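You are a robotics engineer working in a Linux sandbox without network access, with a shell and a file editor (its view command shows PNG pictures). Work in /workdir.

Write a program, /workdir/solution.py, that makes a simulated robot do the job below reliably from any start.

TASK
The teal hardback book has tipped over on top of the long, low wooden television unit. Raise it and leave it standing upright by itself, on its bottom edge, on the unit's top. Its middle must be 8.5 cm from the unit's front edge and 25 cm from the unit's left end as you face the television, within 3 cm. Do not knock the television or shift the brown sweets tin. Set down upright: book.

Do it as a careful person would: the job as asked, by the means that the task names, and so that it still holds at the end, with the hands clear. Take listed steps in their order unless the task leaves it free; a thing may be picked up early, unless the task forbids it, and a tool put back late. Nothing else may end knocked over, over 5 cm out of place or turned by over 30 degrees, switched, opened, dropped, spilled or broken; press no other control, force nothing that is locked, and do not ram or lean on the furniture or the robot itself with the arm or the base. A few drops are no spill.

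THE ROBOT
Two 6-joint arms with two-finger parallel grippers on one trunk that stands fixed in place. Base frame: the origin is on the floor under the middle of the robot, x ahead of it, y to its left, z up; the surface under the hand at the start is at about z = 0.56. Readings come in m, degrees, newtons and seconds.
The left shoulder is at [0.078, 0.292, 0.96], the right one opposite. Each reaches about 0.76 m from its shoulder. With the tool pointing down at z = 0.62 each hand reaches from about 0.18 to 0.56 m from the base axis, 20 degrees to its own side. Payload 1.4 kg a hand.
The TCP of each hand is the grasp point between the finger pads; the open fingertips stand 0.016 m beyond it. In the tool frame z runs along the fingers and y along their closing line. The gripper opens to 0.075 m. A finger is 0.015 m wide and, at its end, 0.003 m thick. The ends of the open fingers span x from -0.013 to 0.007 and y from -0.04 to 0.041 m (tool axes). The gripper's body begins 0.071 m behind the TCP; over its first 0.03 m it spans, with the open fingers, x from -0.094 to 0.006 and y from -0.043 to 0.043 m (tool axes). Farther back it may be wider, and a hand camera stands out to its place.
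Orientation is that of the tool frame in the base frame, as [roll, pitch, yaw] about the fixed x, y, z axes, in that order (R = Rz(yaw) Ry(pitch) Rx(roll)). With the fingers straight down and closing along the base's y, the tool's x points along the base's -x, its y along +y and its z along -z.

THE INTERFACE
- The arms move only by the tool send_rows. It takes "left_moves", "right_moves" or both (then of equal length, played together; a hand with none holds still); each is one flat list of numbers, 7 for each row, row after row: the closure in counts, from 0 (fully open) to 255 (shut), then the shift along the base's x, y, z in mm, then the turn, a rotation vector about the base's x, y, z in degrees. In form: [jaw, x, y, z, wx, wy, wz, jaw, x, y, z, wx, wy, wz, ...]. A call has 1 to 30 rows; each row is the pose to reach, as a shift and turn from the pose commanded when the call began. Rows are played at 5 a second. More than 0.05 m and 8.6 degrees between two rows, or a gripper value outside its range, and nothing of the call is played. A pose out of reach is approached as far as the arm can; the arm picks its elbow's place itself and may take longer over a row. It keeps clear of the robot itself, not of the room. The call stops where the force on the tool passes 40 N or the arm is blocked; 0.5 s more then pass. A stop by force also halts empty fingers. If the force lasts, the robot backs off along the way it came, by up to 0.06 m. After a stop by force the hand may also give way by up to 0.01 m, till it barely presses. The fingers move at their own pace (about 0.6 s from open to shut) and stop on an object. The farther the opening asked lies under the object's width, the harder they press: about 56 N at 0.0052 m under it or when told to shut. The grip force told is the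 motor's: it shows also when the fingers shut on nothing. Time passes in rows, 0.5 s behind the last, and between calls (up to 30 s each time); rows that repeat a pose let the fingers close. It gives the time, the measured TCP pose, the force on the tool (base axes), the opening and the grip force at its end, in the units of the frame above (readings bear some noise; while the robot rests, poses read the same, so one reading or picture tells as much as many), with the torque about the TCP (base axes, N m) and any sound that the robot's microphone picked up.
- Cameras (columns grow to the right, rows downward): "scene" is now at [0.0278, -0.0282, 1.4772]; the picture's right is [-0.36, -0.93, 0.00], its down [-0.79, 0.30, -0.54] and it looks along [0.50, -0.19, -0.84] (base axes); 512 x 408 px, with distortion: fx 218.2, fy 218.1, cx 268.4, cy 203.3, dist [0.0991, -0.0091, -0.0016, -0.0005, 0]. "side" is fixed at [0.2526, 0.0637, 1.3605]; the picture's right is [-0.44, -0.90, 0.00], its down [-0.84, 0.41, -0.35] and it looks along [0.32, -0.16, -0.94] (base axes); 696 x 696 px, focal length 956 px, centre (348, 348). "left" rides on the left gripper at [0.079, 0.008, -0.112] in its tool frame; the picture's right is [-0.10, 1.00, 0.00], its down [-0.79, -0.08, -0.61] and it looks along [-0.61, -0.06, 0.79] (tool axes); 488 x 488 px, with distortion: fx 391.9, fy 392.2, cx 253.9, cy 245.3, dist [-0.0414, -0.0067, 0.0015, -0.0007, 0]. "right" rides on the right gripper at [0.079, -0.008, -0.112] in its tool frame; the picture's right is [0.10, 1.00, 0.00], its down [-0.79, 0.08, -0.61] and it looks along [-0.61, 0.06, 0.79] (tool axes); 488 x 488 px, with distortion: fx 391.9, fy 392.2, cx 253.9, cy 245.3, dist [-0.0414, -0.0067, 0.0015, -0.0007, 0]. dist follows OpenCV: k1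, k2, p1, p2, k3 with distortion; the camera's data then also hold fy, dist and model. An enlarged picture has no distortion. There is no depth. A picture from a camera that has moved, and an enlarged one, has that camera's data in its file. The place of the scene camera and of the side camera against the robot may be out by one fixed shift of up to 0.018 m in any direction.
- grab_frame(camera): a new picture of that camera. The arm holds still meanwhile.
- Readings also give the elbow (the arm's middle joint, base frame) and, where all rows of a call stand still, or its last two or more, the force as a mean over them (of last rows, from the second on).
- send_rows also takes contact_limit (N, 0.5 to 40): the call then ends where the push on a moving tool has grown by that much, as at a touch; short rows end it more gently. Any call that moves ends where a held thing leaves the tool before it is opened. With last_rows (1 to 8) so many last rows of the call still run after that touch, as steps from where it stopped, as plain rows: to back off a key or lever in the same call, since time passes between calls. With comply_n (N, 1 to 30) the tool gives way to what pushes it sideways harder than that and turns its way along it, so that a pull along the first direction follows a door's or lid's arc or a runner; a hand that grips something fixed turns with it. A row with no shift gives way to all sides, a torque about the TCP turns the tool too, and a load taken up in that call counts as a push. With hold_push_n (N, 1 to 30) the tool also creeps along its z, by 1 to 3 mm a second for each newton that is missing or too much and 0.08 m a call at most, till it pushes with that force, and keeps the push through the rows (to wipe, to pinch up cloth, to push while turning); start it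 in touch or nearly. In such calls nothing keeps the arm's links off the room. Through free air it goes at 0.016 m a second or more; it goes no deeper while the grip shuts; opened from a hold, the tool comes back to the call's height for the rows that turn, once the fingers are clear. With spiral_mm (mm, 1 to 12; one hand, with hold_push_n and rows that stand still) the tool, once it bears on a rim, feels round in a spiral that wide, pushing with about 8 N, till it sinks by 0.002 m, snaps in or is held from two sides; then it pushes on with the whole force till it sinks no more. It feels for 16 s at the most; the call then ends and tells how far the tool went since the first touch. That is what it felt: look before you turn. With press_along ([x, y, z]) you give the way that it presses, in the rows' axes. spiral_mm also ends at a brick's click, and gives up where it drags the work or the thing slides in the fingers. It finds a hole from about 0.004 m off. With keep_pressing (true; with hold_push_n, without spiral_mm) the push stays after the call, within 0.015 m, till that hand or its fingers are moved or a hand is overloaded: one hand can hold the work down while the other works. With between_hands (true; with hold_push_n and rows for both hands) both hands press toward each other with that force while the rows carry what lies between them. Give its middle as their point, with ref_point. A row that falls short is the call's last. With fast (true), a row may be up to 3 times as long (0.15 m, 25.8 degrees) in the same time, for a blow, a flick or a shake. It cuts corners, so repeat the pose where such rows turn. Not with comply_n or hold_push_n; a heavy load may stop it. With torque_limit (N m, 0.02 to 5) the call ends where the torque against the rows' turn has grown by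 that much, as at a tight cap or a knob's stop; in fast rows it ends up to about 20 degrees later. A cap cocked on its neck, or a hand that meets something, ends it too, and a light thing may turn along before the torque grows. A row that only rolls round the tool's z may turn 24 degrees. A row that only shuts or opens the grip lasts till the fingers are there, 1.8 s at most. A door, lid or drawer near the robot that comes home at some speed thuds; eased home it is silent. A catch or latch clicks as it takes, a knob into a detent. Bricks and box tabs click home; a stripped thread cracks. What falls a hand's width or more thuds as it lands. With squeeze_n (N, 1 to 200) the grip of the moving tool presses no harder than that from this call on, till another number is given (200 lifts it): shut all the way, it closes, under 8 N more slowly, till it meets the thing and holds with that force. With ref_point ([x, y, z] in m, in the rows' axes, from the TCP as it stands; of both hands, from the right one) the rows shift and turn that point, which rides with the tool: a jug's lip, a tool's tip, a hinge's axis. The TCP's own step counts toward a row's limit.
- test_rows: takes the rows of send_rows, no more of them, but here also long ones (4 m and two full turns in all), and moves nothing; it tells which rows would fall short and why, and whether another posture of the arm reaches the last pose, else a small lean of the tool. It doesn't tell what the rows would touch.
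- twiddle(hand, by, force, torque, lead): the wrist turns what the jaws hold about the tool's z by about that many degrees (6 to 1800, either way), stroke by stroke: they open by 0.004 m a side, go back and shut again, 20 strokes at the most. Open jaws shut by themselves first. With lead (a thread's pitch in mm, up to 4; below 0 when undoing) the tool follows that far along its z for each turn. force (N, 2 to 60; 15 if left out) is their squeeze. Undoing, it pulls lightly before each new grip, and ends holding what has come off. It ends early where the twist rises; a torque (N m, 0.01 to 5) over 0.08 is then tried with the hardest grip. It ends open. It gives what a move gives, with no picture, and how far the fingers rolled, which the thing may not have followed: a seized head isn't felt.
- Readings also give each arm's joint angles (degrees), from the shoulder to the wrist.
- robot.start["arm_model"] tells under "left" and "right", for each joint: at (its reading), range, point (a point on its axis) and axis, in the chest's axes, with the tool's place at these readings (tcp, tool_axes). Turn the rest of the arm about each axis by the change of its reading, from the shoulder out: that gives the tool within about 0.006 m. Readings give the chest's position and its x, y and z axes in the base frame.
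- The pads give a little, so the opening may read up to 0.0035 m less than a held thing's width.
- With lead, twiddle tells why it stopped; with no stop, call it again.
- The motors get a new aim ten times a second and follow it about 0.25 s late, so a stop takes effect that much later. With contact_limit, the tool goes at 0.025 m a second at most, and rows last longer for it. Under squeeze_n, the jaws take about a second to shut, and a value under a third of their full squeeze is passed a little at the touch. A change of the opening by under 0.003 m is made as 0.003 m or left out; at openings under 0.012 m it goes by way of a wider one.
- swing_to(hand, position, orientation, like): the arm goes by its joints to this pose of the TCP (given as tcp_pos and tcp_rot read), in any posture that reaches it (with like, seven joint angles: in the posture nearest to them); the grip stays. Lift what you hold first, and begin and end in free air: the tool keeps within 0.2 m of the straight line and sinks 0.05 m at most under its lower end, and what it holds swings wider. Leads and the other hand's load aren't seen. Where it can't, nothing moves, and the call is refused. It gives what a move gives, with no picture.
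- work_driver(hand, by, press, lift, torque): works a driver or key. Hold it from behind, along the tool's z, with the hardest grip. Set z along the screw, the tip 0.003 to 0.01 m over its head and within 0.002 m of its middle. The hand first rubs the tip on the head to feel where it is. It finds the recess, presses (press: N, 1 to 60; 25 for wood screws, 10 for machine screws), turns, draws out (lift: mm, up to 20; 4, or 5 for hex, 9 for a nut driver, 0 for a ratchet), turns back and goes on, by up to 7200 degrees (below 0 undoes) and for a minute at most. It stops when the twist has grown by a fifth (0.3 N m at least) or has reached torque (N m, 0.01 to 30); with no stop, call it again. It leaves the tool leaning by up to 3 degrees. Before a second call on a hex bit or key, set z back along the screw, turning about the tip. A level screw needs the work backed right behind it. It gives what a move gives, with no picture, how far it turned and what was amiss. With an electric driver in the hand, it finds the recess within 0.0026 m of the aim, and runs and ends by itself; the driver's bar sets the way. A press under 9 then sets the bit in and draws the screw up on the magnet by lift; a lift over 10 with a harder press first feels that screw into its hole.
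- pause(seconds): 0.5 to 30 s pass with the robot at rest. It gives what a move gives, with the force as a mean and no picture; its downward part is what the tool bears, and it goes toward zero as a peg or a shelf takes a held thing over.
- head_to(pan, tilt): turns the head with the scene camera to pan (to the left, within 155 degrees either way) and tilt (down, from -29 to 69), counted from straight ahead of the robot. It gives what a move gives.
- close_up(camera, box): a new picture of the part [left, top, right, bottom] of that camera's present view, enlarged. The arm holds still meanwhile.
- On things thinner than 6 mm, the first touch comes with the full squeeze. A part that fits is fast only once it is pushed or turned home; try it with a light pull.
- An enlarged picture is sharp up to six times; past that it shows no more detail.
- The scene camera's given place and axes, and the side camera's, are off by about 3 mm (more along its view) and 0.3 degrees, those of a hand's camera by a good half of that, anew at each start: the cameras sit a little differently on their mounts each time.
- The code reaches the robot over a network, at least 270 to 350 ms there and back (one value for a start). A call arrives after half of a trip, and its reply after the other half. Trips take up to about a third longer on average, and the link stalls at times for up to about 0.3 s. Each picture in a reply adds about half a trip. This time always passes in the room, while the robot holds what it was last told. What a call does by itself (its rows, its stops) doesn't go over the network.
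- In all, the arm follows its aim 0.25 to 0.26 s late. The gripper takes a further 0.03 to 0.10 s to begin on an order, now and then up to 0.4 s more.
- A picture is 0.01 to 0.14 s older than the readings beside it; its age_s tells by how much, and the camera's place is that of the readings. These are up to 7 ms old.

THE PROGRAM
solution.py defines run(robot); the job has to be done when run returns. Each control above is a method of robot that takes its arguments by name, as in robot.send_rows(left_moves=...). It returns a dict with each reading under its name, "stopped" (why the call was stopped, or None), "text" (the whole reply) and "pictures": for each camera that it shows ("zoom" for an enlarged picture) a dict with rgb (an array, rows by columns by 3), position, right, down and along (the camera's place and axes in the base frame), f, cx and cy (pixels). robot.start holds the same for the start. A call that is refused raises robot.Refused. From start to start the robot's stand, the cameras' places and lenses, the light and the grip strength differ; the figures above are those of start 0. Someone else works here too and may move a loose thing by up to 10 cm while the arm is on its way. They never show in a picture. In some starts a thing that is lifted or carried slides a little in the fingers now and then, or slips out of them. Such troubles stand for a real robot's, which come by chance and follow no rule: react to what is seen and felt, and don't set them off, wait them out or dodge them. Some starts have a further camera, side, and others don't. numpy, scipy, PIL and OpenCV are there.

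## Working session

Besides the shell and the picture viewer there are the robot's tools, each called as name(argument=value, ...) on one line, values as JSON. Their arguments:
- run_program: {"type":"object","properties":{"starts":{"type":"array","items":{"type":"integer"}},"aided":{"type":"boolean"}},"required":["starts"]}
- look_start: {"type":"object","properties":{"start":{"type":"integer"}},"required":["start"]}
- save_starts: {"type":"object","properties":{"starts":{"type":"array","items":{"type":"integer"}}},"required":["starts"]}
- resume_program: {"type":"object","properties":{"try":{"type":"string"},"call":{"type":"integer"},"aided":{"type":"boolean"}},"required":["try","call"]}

Start 0 reads:
time: 0.0
left_tcp_pos: [0.4176, 0.1241, 0.8265]
left_tcp_rot: [179.8, 0.4, 179.7]
left_contact_force: [-0.2, 0.7, 0.1]
left_wrist_torque: [0.02, -0.02, 0.0]
left_gripper_width: 0.075
left_grip_force: 0.0
left_joint angles: [23.8, 43.1, 0.0, 80.6, 56.1, 90.3, 23.5]
left_elbow: [0.2429, 0.219, 1.1531]
right_tcp_pos: [0.3691, -0.1417, 0.8375]
right_tcp_rot: [179.5, 0.2, 179.9]
right_contact_force: [-0.3, -0.4, 0.5]
right_wrist_torque: [-0.02, -0.01, 0.01]
right_gripper_width: 0.075
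right_grip_force: 0.0
right_joint angles: [24.0, 31.4, 0.0, 97.7, 50.6, 89.6, 24.1]
right_elbow: [0.2041, -0.2362, 1.1848]
chest position: [0.0002, -0.0, 0.9597]
chest axes: [[1.0, -0.0004, 0.0], [0.0004, 1.0, 0.0], [0.0, 0.0, 1.0]]
head pan, tilt: [-20.9, 57.6]
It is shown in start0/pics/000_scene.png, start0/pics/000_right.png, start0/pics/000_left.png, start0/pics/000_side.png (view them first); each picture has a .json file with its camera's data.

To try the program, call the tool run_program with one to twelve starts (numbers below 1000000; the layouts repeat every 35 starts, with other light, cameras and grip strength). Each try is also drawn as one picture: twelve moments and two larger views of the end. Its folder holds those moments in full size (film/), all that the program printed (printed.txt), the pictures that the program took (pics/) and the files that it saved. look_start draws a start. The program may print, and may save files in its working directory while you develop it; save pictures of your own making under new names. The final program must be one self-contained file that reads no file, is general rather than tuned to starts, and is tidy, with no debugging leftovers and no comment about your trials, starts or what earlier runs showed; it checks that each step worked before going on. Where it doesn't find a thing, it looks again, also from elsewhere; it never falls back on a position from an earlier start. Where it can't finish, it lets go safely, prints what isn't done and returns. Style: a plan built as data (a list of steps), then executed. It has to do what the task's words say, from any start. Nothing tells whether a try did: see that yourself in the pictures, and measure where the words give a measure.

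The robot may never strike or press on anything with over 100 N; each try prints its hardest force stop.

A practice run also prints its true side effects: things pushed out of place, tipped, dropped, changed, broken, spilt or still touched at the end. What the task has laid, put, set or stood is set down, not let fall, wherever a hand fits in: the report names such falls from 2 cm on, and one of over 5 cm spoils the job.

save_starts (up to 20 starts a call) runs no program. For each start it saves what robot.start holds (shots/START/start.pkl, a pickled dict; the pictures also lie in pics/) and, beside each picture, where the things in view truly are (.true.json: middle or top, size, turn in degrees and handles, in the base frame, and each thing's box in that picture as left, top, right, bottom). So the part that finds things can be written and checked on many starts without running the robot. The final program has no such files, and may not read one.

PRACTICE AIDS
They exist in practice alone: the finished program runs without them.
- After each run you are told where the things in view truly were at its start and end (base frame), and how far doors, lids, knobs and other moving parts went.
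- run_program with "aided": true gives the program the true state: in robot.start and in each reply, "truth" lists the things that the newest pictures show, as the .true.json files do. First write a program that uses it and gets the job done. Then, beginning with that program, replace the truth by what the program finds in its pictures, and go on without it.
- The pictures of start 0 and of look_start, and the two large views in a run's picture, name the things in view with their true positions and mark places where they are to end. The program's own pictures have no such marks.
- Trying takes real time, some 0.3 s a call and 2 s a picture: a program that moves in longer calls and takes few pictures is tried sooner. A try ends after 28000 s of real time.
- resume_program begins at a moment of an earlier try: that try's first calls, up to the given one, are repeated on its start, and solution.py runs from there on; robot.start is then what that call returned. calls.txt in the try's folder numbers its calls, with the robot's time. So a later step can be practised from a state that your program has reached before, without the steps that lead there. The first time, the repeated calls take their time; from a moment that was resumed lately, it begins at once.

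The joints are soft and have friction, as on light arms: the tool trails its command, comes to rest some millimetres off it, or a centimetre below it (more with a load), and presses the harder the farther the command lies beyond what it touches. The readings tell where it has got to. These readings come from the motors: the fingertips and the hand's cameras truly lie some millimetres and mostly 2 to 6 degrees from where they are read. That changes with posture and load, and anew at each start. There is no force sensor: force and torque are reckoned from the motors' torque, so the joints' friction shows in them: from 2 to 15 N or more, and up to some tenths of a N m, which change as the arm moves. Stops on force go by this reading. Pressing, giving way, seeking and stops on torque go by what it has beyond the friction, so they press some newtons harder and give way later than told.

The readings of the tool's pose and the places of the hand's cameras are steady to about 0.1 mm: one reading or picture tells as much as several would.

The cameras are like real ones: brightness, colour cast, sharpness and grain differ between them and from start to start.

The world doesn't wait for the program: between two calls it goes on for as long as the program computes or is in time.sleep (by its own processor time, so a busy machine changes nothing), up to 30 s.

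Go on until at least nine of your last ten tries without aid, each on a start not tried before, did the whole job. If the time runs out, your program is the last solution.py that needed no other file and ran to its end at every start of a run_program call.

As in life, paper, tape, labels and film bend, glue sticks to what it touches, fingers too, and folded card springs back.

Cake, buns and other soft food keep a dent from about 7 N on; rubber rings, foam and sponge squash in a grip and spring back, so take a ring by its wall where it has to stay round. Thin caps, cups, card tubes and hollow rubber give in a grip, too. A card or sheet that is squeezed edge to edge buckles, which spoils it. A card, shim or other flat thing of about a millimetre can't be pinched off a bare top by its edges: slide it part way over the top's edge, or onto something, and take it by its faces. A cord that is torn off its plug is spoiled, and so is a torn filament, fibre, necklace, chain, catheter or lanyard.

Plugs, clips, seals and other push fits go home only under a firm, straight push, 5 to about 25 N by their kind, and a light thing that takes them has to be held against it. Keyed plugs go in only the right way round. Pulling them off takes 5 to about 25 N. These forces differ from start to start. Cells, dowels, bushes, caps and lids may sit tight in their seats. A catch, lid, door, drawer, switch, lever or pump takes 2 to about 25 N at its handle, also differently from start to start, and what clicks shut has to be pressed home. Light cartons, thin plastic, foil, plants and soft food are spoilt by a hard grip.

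```bash
cd /workdir; ls -laR . | head -50; for f in start0/pics/*.json; do echo $f; cat $f; echo; done; python3 -c "import cv2, scipy, numpy, sys; print(cv2.__version__, scipy.__version__, numpy.__version__, sys.version)"; nproc; free -g
```

```text
.:
total 16
drwxr-xr-x  4 agent agent 4096 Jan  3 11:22 .
drwxr-xr-x 22 root  root  4096 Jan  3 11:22 ..
drwxr-xr-x  2 agent agent 4096 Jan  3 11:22 pics
drwxr-xr-x  3 agent agent 4096 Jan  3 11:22 start0

./pics:
total 8
drwxr-xr-x 2 agent agent 4096 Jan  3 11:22 .
drwxr-xr-x 4 agent agent 4096 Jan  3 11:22 ..

./start0:
total 12
drwxr-xr-x 3 agent agent 4096 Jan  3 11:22 .
drwxr-xr-x 4 agent agent 4096 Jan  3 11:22 ..
drwxr-xr-x 2 agent agent 4096 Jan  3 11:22 pics

./start0/pics:
total 1612
drwxr-xr-x 2 agent agent   4096 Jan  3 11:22 .
drwxr-xr-x 3 agent agent   4096 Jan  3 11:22 ..
-rw-r--r-- 1 agent agent    278 Jan  1  1970 000_left.json
-rw-r--r-- 1 agent agent 322269 Jan  1  1970 000_left.png
-rw-r--r-- 1 agent agent    275 Jan  1  1970 000_right.json
-rw-r--r-- 1 agent agent 267669 Jan  1  1970 000_right.png
-rw-r--r-- 1 agent agent    278 Jan  1  1970 000_scene.json
-rw-r--r-- 1 agent agent 265752 Jan  1  1970 000_scene.png
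-rw-r--r-- 1 agent agent    198 Jan  1  1970 000_side.json
-rw-r--r-- 1 agent agent 764058 Jan  1  1970 000_side.png
start0/pics/000_left.json
{"position": [0.3377, 0.1315, 0.9385], "right": [0.102, 0.9948, 0.0049], "down": [0.7825, -0.0832, 0.6171], "along": [0.6142, -0.0592, -0.7869], "f": 391.9, "cx": 253.9, "cy": 245.3, "fy": 392.2, "dist": [-0.0414, -0.0067, 0.0015, -0.0007, 0], "model": "radial", "age_s": 0.029}
start0/pics/000_right.json
{"position": [0.2896, -0.1498, 0.9484], "right": [-0.096, 0.9953, 0.0093], "down": [0.7852, 0.07, 0.6153], "along": [0.6117, 0.0663, -0.7883], "f": 391.9, "cx": 253.9, "cy": 245.3, "fy": 392.2, "dist": [-0.0414, -0.0067, 0.0015, -0.0007, 0], "model": "radial", "age_s": 0.03}
start0/pics/000_scene.json
{"position": [0.0278, -0.0282, 1.4772], "right": [-0.3571, -0.9341, 0.0], "down": [-0.7883, 0.3014, -0.5364], "along": [0.501, -0.1915, -0.844], "f": 218.2, "cx": 268.4, "cy": 203.3, "fy": 218.1, "dist": [0.0991, -0.0091, -0.0016, -0.0005, 0], "model": "radial", "age_s": 0.043}
start0/pics/000_side.json
{"position": [0.2526, 0.0637, 1.3605], "right": [-0.4424, -0.8968, 0.0], "down": [-0.839, 0.4138, -0.3534], "along": [0.3169, -0.1563, -0.9355], "f": 956.1, "cx": 348.0, "cy": 348.0, "age_s": 0.049}
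4.12.0 1.16.1 2.3.5 3.13.15 (main, Aug  5 2026, 12:25:43) [GCC 15.3.0]
2
               total        used        free      shared  buff/cache   available
Mem:               3           0           3           0           0           3
Swap:              0           0           0
```

View /workdir/start0/pics/000_scene.png

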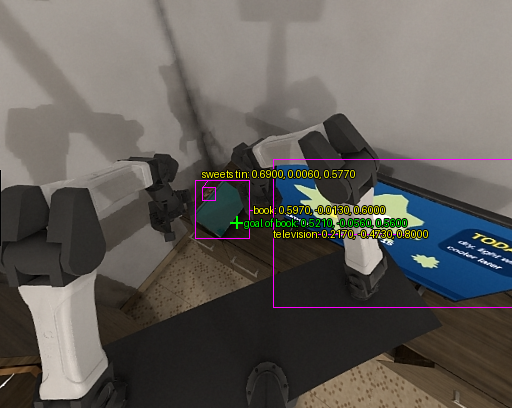

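View /workdir/start0/pics/000_side.png

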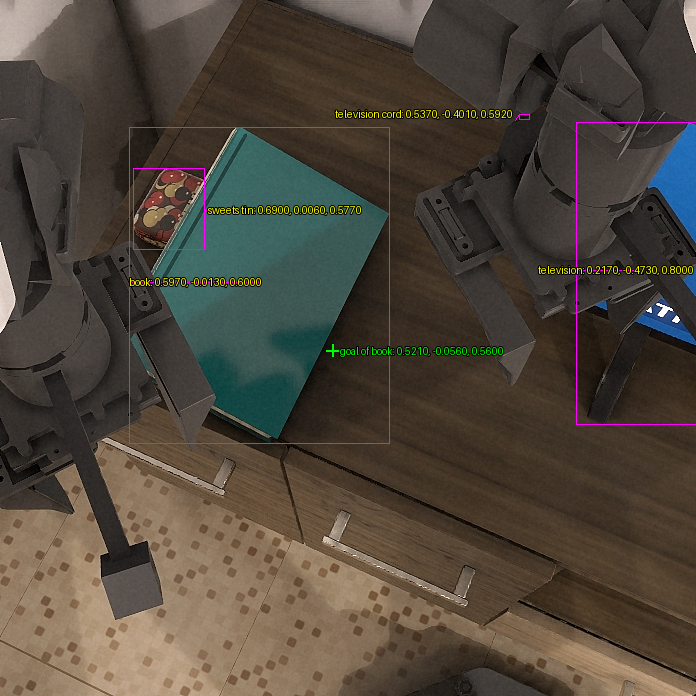

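View /workdir/start0/pics/000_left.png

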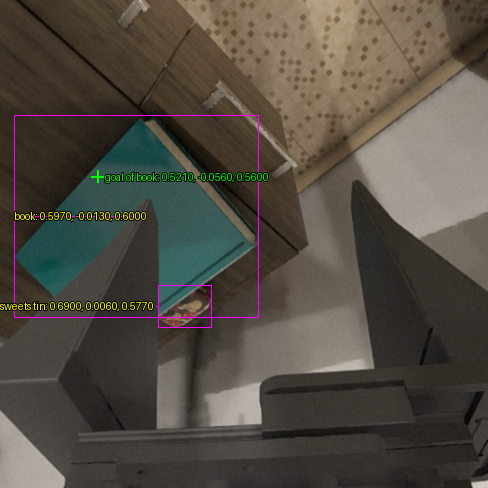

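View /workdir/start0/pics/000_right.png

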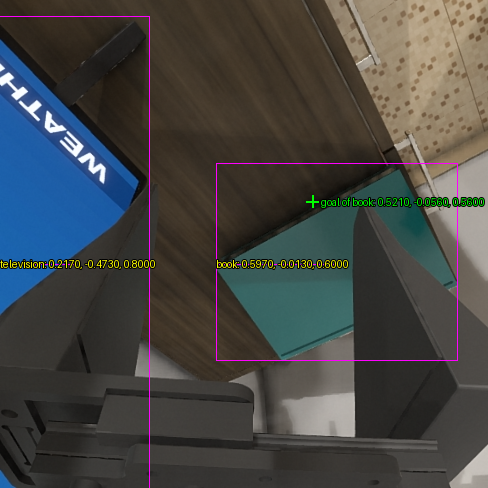

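save_starts(starts=[0,1,2,3,4,5,6,7,8,9,10,11,12,13,14,15,16,17,18,19])

```text
shots/0: start.pkl, pics/000_scene.true.json, pics/000_right.true.json, pics/000_left.true.json, pics/000_side.true.json
shots/1: start.pkl, pics/000_scene.true.json, pics/000_right.true.json, pics/000_left.true.json, pics/000_side.true.json
shots/2: start.pkl, pics/000_scene.true.json, pics/000_right.true.json, pics/000_left.true.json, pics/000_side.true.json
shots/3: start.pkl, pics/000_scene.true.json, pics/000_right.true.json, pics/000_left.true.json, pics/000_side.true.json
shots/4: start.pkl, pics/000_scene.true.json, pics/000_right.true.json, pics/000_left.true.json, pics/000_side.true.json
shots/5: start.pkl, pics/000_scene.true.json, pics/000_right.true.json, pics/000_left.true.json, pics/000_side.true.json
shots/6: start.pkl, pics/000_scene.true.json, pics/000_right.true.json, pics/000_left.true.json, pics/000_side.true.json
shots/7: start.pkl, pics/000_scene.true.json, pics/000_right.true.json, pics/000_left.true.json, pics/000_side.true.json
shots/8: start.pkl, pics/000_scene.true.json, pics/000_right.true.json, pics/000_left.true.json, pics/000_side.true.json
shots/9: start.pkl, pics/000_scene.true.json, pics/000_right.true.json, pics/000_left.true.json, pics/000_side.true.json
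shots/10: start.pkl, pics/000_scene.true.json, pics/000_right.true.json, pics/000_left.true.json, pics/000_side.true.json
shots/11: start.pkl, pics/000_scene.true.json, pics/000_right.true.json, pics/000_left.true.json, pics/000_side.true.json
shots/12: start.pkl, pics/000_scene.true.json, pics/000_right.true.json, pics/000_left.true.json, pics/000_side.true.json
shots/13: start.pkl, pics/000_scene.true.json, pics/000_right.true.json, pics/000_left.true.json, pics/000_side.true.json
shots/14: start.pkl, pics/000_scene.true.json, pics/000_right.true.json, pics/000_left.true.json, pics/000_side.true.json
shots/15: start.pkl, pics/000_scene.true.json, pics/000_right.true.json, pics/000_left.true.json, pics/000_side.true.json
shots/16: start.pkl, pics/000_scene.true.json, pics/000_right.true.json, pics/000_left.true.json, pics/000_side.true.json
shots/17: start.pkl, pics/000_scene.true.json, pics/000_right.true.json, pics/000_left.true.json, pics/000_side.true.json
shots/18: start.pkl, pics/000_scene.true.json, pics/000_right.true.json, pics/000_left.true.json, pics/000_side.true.json
shots/19: start.pkl, pics/000_scene.true.json, pics/000_right.true.json, pics/000_left.true.json, pics/000_side.true.json
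```

```bash
cd /workdir; ls shots/0 shots/0/pics; cat shots/0/pics/000_scene.true.json; echo; cat shots/0/pics/000_side.true.json; echo; python3 -c "
import pickle
d=pickle.load(open('shots/0/start.pkl','rb'))
for k,v in d.items():
    if k=='pictures':
        for c,p in v.items(): print(c,{a:(b if a!='rgb' else b.shape) for a,b in p.items()})
    else: print(k,':',v)
"
```

```text
shots/0:
pics
start.pkl

shots/0/pics:
000_left.json
000_left.png
000_left.true.json
000_right.json
000_right.png
000_right.true.json
000_scene.json
000_scene.png
000_scene.true.json
000_side.json
000_side.png
000_side.true.json
{"time_s": 0.0, "things": [{"name": "book", "centre": [0.597, -0.013, 0.6], "size": [0.032, 0.16, 0.235], "yaw": 39.0, "tilt": 90, "foot_top_z": [0.56, 0.641], "box": [195, 180, 249, 238]}, {"name": "television", "centre": [0.217, -0.473, 0.8], "size": [0.73, 0.19, 0.48], "yaw": -140.0, "tilt": 0, "foot_top_z": [0.56, 1.04], "box": [273, 159, 538, 307]}, {"name": "sweets tin", "centre": [0.69, 0.006, 0.577], "size": [0.075, 0.1, 0.035], "yaw": 130.0, "tilt": 0, "foot_top_z": [0.56, 0.595], "box": [202, 187, 215, 200]}, {"name": "television cord", "centre": [0.537, -0.401, 0.592], "corners": [[0.279, -0.548, 0.566], [0.693, -0.322, 0.629], [0.692, -0.32, 0.608], [0.279, -0.548, 0.566]], "top_z": 0.75}]}
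{"time_s": 0.0, "things": [{"name": "book", "centre": [0.597, -0.013, 0.6], "size": [0.032, 0.16, 0.235], "yaw": 39.0, "tilt": 90, "foot_top_z": [0.56, 0.641], "box": [129, 127, 389, 443]}, {"name": "television", "centre": [0.217, -0.473, 0.8], "size": [0.73, 0.19, 0.48], "yaw": -140.0, "tilt": 0, "foot_top_z": [0.56, 1.04], "box": [576, 122, 696, 424]}, {"name": "sweets tin", "centre": [0.69, 0.006, 0.577], "size": [0.075, 0.1, 0.035], "yaw": 130.0, "tilt": 0, "foot_top_z": [0.56, 0.595], "box": [133, 168, 204, 249]}, {"name": "television cord", "centre": [0.537, -0.401, 0.592], "corners": [[0.279, -0.548, 0.566], [0.693, -0.322, 0.629], [0.692, -0.32, 0.608], [0.279, -0.548, 0.566]], "top_z": 0.75, "box": [519, 114, 529, 119]}]}
stopped : None
text : time: 0.0
left_tcp_pos: [0.4176, 0.1241, 0.8265]
left_tcp_rot: [179.8, 0.4, 179.7]
left_contact_force: [-0.2, 0.7, 0.1]
left_wrist_torque: [0.02, -0.02, 0.0]
left_gripper_width: 0.075
left_grip_force: 0.0
left_joint angles: [23.8, 43.1, 0.0, 80.6, 56.1, 90.3, 23.5]
left_elbow: [0.2429, 0.219, 1.1531]
right_tcp_pos: [0.3691, -0.1417, 0.8375]
right_tcp_rot: [179.5, 0.2, 179.9]
right_contact_force: [-0.3, -0.4, 0.5]
right_wrist_torque: [-0.02, -0.01, 0.01]
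right_gripper_width: 0.075
right_grip_force: 0.0
right_joint angles: [24.0, 31.4, 0.0, 97.7, 50.6, 89.6, 24.1]
right_elbow: [0.2041, -0.2362, 1.1848]
chest position: [0.0002, -0.0, 0.9597]
chest axes: [[1.0, -0.0004, 0.0], [0.0004, 1.0, 0.0], [0.0, 0.0, 1.0]]
head pan, tilt: [-20.9, 57.6]
time : 0.0
left_tcp_pos : [0.4176, 0.1241, 0.8265]
left_tcp_rot : [179.8, 0.4, 179.7]
left_contact_force : [-0.2, 0.7, 0.1]
left_wrist_torque : [0.02, -0.02, 0.0]
left_gripper_width : 0.075
left_grip_force : 0.0
left_joint angles : [23.8, 43.1, 0.0, 80.6, 56.1, 90.3, 23.5]
left_elbow : [0.2429, 0.219, 1.1531]
right_tcp_pos : [0.3691, -0.1417, 0.8375]
right_tcp_rot : [179.5, 0.2, 179.9]
right_contact_force : [-0.3, -0.4, 0.5]
right_wrist_torque : [-0.02, -0.01, 0.01]
right_gripper_width : 0.075
right_grip_force : 0.0
right_joint angles : [24.0, 31.4, 0.0, 97.7, 50.6, 89.6, 24.1]
right_elbow : [0.2041, -0.2362, 1.1848]
chest position : [0.0002, -0.0, 0.9597]
chest axes : [[1.0, -0.0004, 0.0], [0.0004, 1.0, 0.0], [0.0, 0.0, 1.0]]
head pan, tilt : [-20.9, 57.6]
scene {'position': array([ 0.0278, -0.0282,  1.4772]), 'right': array([-0.3571, -0.9341,  0.    ]), 'down': array([-0.7883,  0.3014, -0.5364]), 'along': array([ 0.501 , -0.1915, -0.844 ]), 'f': 218.2, 'cx': 268.4, 'cy': 203.3, 'fy': 218.1, 'dist': array([ 0.0991, -0.0091, -0.0016, -0.0005,  0.    ]), 'model': 'radial', 'age_s': 0.043, 'rgb': (408, 512, 3)}
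right {'position': array([ 0.2896, -0.1498,  0.9484]), 'right': array([-0.096 ,  0.9953,  0.0093]), 'down': array([0.7852, 0.07  , 0.6153]), 'along': array([ 0.6117,  0.0663, -0.7883]), 'f': 391.9, 'cx': 253.9, 'cy': 245.3, 'fy': 392.2, 'dist': array([-0.0414, -0.0067,  0.0015, -0.0007,  0.    ]), 'model': 'radial', 'age_s': 0.03, 'rgb': (488, 488, 3)}
left {'position': array([0.3377, 0.1315, 0.9385]), 'right': array([0.102 , 0.9948, 0.0049]), 'down': array([ 0.7825, -0.0832,  0.6171]), 'along': array([ 0.6142, -0.0592, -0.7869]), 'f': 391.9, 'cx': 253.9, 'cy': 245.3, 'fy': 392.2, 'dist': array([-0.0414, -0.0067,  0.0015, -0.0007,  0.    ]), 'model': 'radial', 'age_s': 0.029, 'rgb': (488, 488, 3)}
side {'position': array([0.2526, 0.0637, 1.3605]), 'right': array([-0.4424, -0.8968,  0.    ]), 'down': array([-0.839 ,  0.4138, -0.3534]), 'along': array([ 0.3169, -0.1563, -0.9355]), 'f': 956.1, 'cx': 348.0, 'cy': 348.0, 'age_s': 0.049, 'rgb': (696, 696, 3)}
arm_model : {'left': {'at': [23.78, 43.08, 0.0, 80.55, 56.11, 90.35, 23.54], 'range': [[-148.0, 173.0], [-88.0, 118.0], [0.0, 0.0], [2.0, 175.0], [-88.0, 88.0], [2.0, 178.0], [-118.0, 118.0]], 'point': [[0.06, 0.3, -0.0409], [0.0783, 0.2919, 0.0], [0.0783, 0.2919, 0.0], [0.2433, 0.2192, 0.1928], [0.4604, 0.1235, 0.1071], [0.4968, 0.1075, 0.0332], [0.4609, 0.1236, -0.0022]], 'axis': [[0.0, 0.0, -1.0], [0.4033, 0.9151, 0.0], [0.0, 0.0, 0.0], [0.4033, 0.9151, 0.0], [0.4033, 0.9151, 0.0], [0.9151, -0.4033, 0.0044], [-0.0065, -0.0037, 1.0]], 'slides': [False, False, False, False, False, False, False], 'tcp': [0.4178, 0.1242, -0.1335], 'tool_axes': [[-1.0, 0.0043, -0.0065], [0.0043, 1.0, 0.0038], [0.0065, 0.0037, -1.0]]}, 'right': {'at': [24.0, 31.35, 0.0, 97.69, 50.6, 89.61, 24.07], 'range': [[-148.0, 173.0], [-88.0, 118.0], [0.0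, 0.0], [2.0, 175.0], [-88.0, 88.0], [2.0, 178.0], [-118.0, 118.0]], 'point': [[0.06, -0.3, -0.0409], [0.0783, -0.2918, 0.0], [0.0783, -0.2918, 0.0], [0.2037, -0.236, 0.2255], [0.4121, -0.1432, 0.1178], [0.4486, -0.1269, 0.044], [0.4126, -0.1427, 0.0085]], 'axis': [[0.0, 0.0, 1.0], [-0.4068, 0.9135, 0.0], [0.0, 0.0, 0.0], [-0.4068, 0.9135, 0.0], [-0.4068, 0.9135, 0.0], [-0.9135, -0.4068, -0.0063], [0.0031, 0.0087, -1.0]], 'slides': [False, False, False, False, False, False, False], 'tcp': [0.369, -0.1415, -0.1227], 'tool_axes': [[-1.0, 0.0011, -0.003], [0.001, 1.0, 0.0088], [0.0031, 0.0087, -1.0]]}}
```

save_starts(starts=[20,21,22,23,24,25,26,27,28,29,30,31,32,33,34])

```text
shots/20: start.pkl, pics/000_scene.true.json, pics/000_right.true.json, pics/000_left.true.json, pics/000_side.true.json
shots/21: start.pkl, pics/000_scene.true.json, pics/000_right.true.json, pics/000_left.true.json, pics/000_side.true.json
shots/22: start.pkl, pics/000_scene.true.json, pics/000_right.true.json, pics/000_left.true.json, pics/000_side.true.json
shots/23: start.pkl, pics/000_scene.true.json, pics/000_right.true.json, pics/000_left.true.json, pics/000_side.true.json
shots/24: start.pkl, pics/000_scene.true.json, pics/000_right.true.json, pics/000_left.true.json, pics/000_side.true.json
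shots/25: start.pkl, pics/000_scene.true.json, pics/000_right.true.json, pics/000_left.true.json, pics/000_side.true.json
shots/26: start.pkl, pics/000_scene.true.json, pics/000_right.true.json, pics/000_left.true.json, pics/000_side.true.json
shots/27: start.pkl, pics/000_scene.true.json, pics/000_right.true.json, pics/000_left.true.json, pics/000_side.true.json
shots/28: start.pkl, pics/000_scene.true.json, pics/000_right.true.json, pics/000_left.true.json, pics/000_side.true.json
shots/29: start.pkl, pics/000_scene.true.json, pics/000_right.true.json, pics/000_left.true.json, pics/000_side.true.json
shots/30: start.pkl, pics/000_scene.true.json, pics/000_right.true.json, pics/000_left.true.json, pics/000_side.true.json
shots/31: start.pkl, pics/000_scene.true.json, pics/000_right.true.json, pics/000_left.true.json, pics/000_side.true.json
shots/32: start.pkl, pics/000_scene.true.json, pics/000_right.true.json, pics/000_left.true.json, pics/000_side.true.json
shots/33: start.pkl, pics/000_scene.true.json, pics/000_right.true.json, pics/000_left.true.json, pics/000_side.true.json
shots/34: start.pkl, pics/000_scene.true.json, pics/000_right.true.json, pics/000_left.true.json, pics/000_side.true.json
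```

```bash
cd /workdir; mkdir -p dev; cat > dev/table.py <<'E'
import json,pickle,glob,numpy as np
for s in range(35):
    d=pickle.load(open(f'shots/{s}/start.pkl','rb'))
    T={}
    for f in glob.glob(f'shots/{s}/pics/*.true.json'):
        for t in json.load(open(f))['things']: T[t['name']]=t
    b=T['book'];tv=T.get('television');tin=T.get('sweets tin')
    print(s,list(d['pictures']), 'book',b['centre'],b['size'],b['yaw'],b['tilt'],b['foot_top_z'],'| tv',tv['centre'],tv['size'],tv['yaw'],'| tin',tin and (tin['centre'],tin['size'],tin['yaw']),[k for k in T if k not in('book','television','sweets tin','television cord')])
    print('     ',d['left_tcp_pos'],d['right_tcp_pos'],d['head pan, tilt'],d['chest position'])
E
python3 dev/table.py
cat > dev/mont.py <<'E'
import sys,cv2,numpy as np
def mont(fs,out,cols,w):
    ims=[]
    for f in fs:
        im=cv2.imread(f) if isinstance(f,str) else f
        if im is None: im=np.zeros((w,w,3),np.uint8)
        im=cv2.resize(im,(w,int(im.shape[0]*w/im.shape[1])),interpolation=cv2.INTER_AREA)
        if isinstance(f,str): cv2.putText(im,f[-28:],(3,14),0,0.45,(0,255,255),1)
        ims.append(im)
    h=max(i.shape[0] for i in ims)
    ims=[np.pad(i,((0,h-i.shape[0]),(0,0),(0,0))) for i in ims]
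    while len(ims)%cols: ims.append(np.zeros_like(ims[0]))
    cv2.imwrite(out,np.vstack([np.hstack(ims[i:i+cols]) for i in range(0,len(ims),cols)]))
if __name__=='__main__':
    mont(sys.argv[4:],sys.argv[1],int(sys.argv[2]),int(sys.argv[3]))
E
python3 dev/mont.py dev/m1.png 4 500 shots/{0..11}/pics/000_scene.png
python3 dev/mont.py dev/m2.png 4 500 shots/{0..11}/pics/000_side.png
```

```text
0 ['scene', 'right', 'left', 'side'] book [0.597, -0.013, 0.6] [0.032, 0.16, 0.235] 39.0 90 [0.56, 0.641] | tv [0.217, -0.473, 0.8] [0.73, 0.19, 0.48] -140.0 | tin ([0.69, 0.006, 0.577], [0.075, 0.1, 0.035], 130.0) []
      [0.4176, 0.1241, 0.8265] [0.3691, -0.1417, 0.8375] [-20.9, 57.6] [0.0002, -0.0, 0.9597]
1 ['scene', 'right', 'left', 'side'] book [0.593, 0.126, 0.6] [0.032, 0.16, 0.235] 51.0 90 [0.56, 0.641] | tv [0.312, -0.4, 0.8] [0.73, 0.19, 0.48] -129.0 | tin ([0.681, 0.163, 0.577], [0.075, 0.1, 0.035], 141.0) ['television plug']
      [0.3836, 0.233, 0.835] [0.3883, -0.0749, 0.838] [3.7, 63.3] [-0.0001, 0.0003, 0.9599]
2 ['scene', 'right', 'left', 'side'] book [0.624, 0.006, 0.6] [0.032, 0.16, 0.235] 41.0 90 [0.56, 0.641] | tv [0.254, -0.462, 0.8] [0.73, 0.19, 0.48] -139.0 | tin ([0.717, 0.028, 0.577], [0.075, 0.1, 0.035], 131.0) ['toy cupboard right door']
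      [0.3531, 0.1781, 0.813] [0.3714, -0.134, 0.7513] [-13.5, 52.2] [0.0, -0.0001, 0.9601]Traceback (most recent call last):
  File "/workdir/dev/table.py", line 8, in <module>
    print(s,list(d['pictures']), 'book',b['centre'],b['size'],b['yaw'],b['tilt'],b['foot_top_z'],'| tv',tv['centre'],tv['size'],tv['yaw'],'| tin',tin and (tin['centre'],tin['size'],tin['yaw']),[k for k in T if k not in('book','television','sweets tin','television cord')])
                                                                                                        ~~^^^^^^^^^^
TypeError: 'NoneType' object is not subscriptable
```

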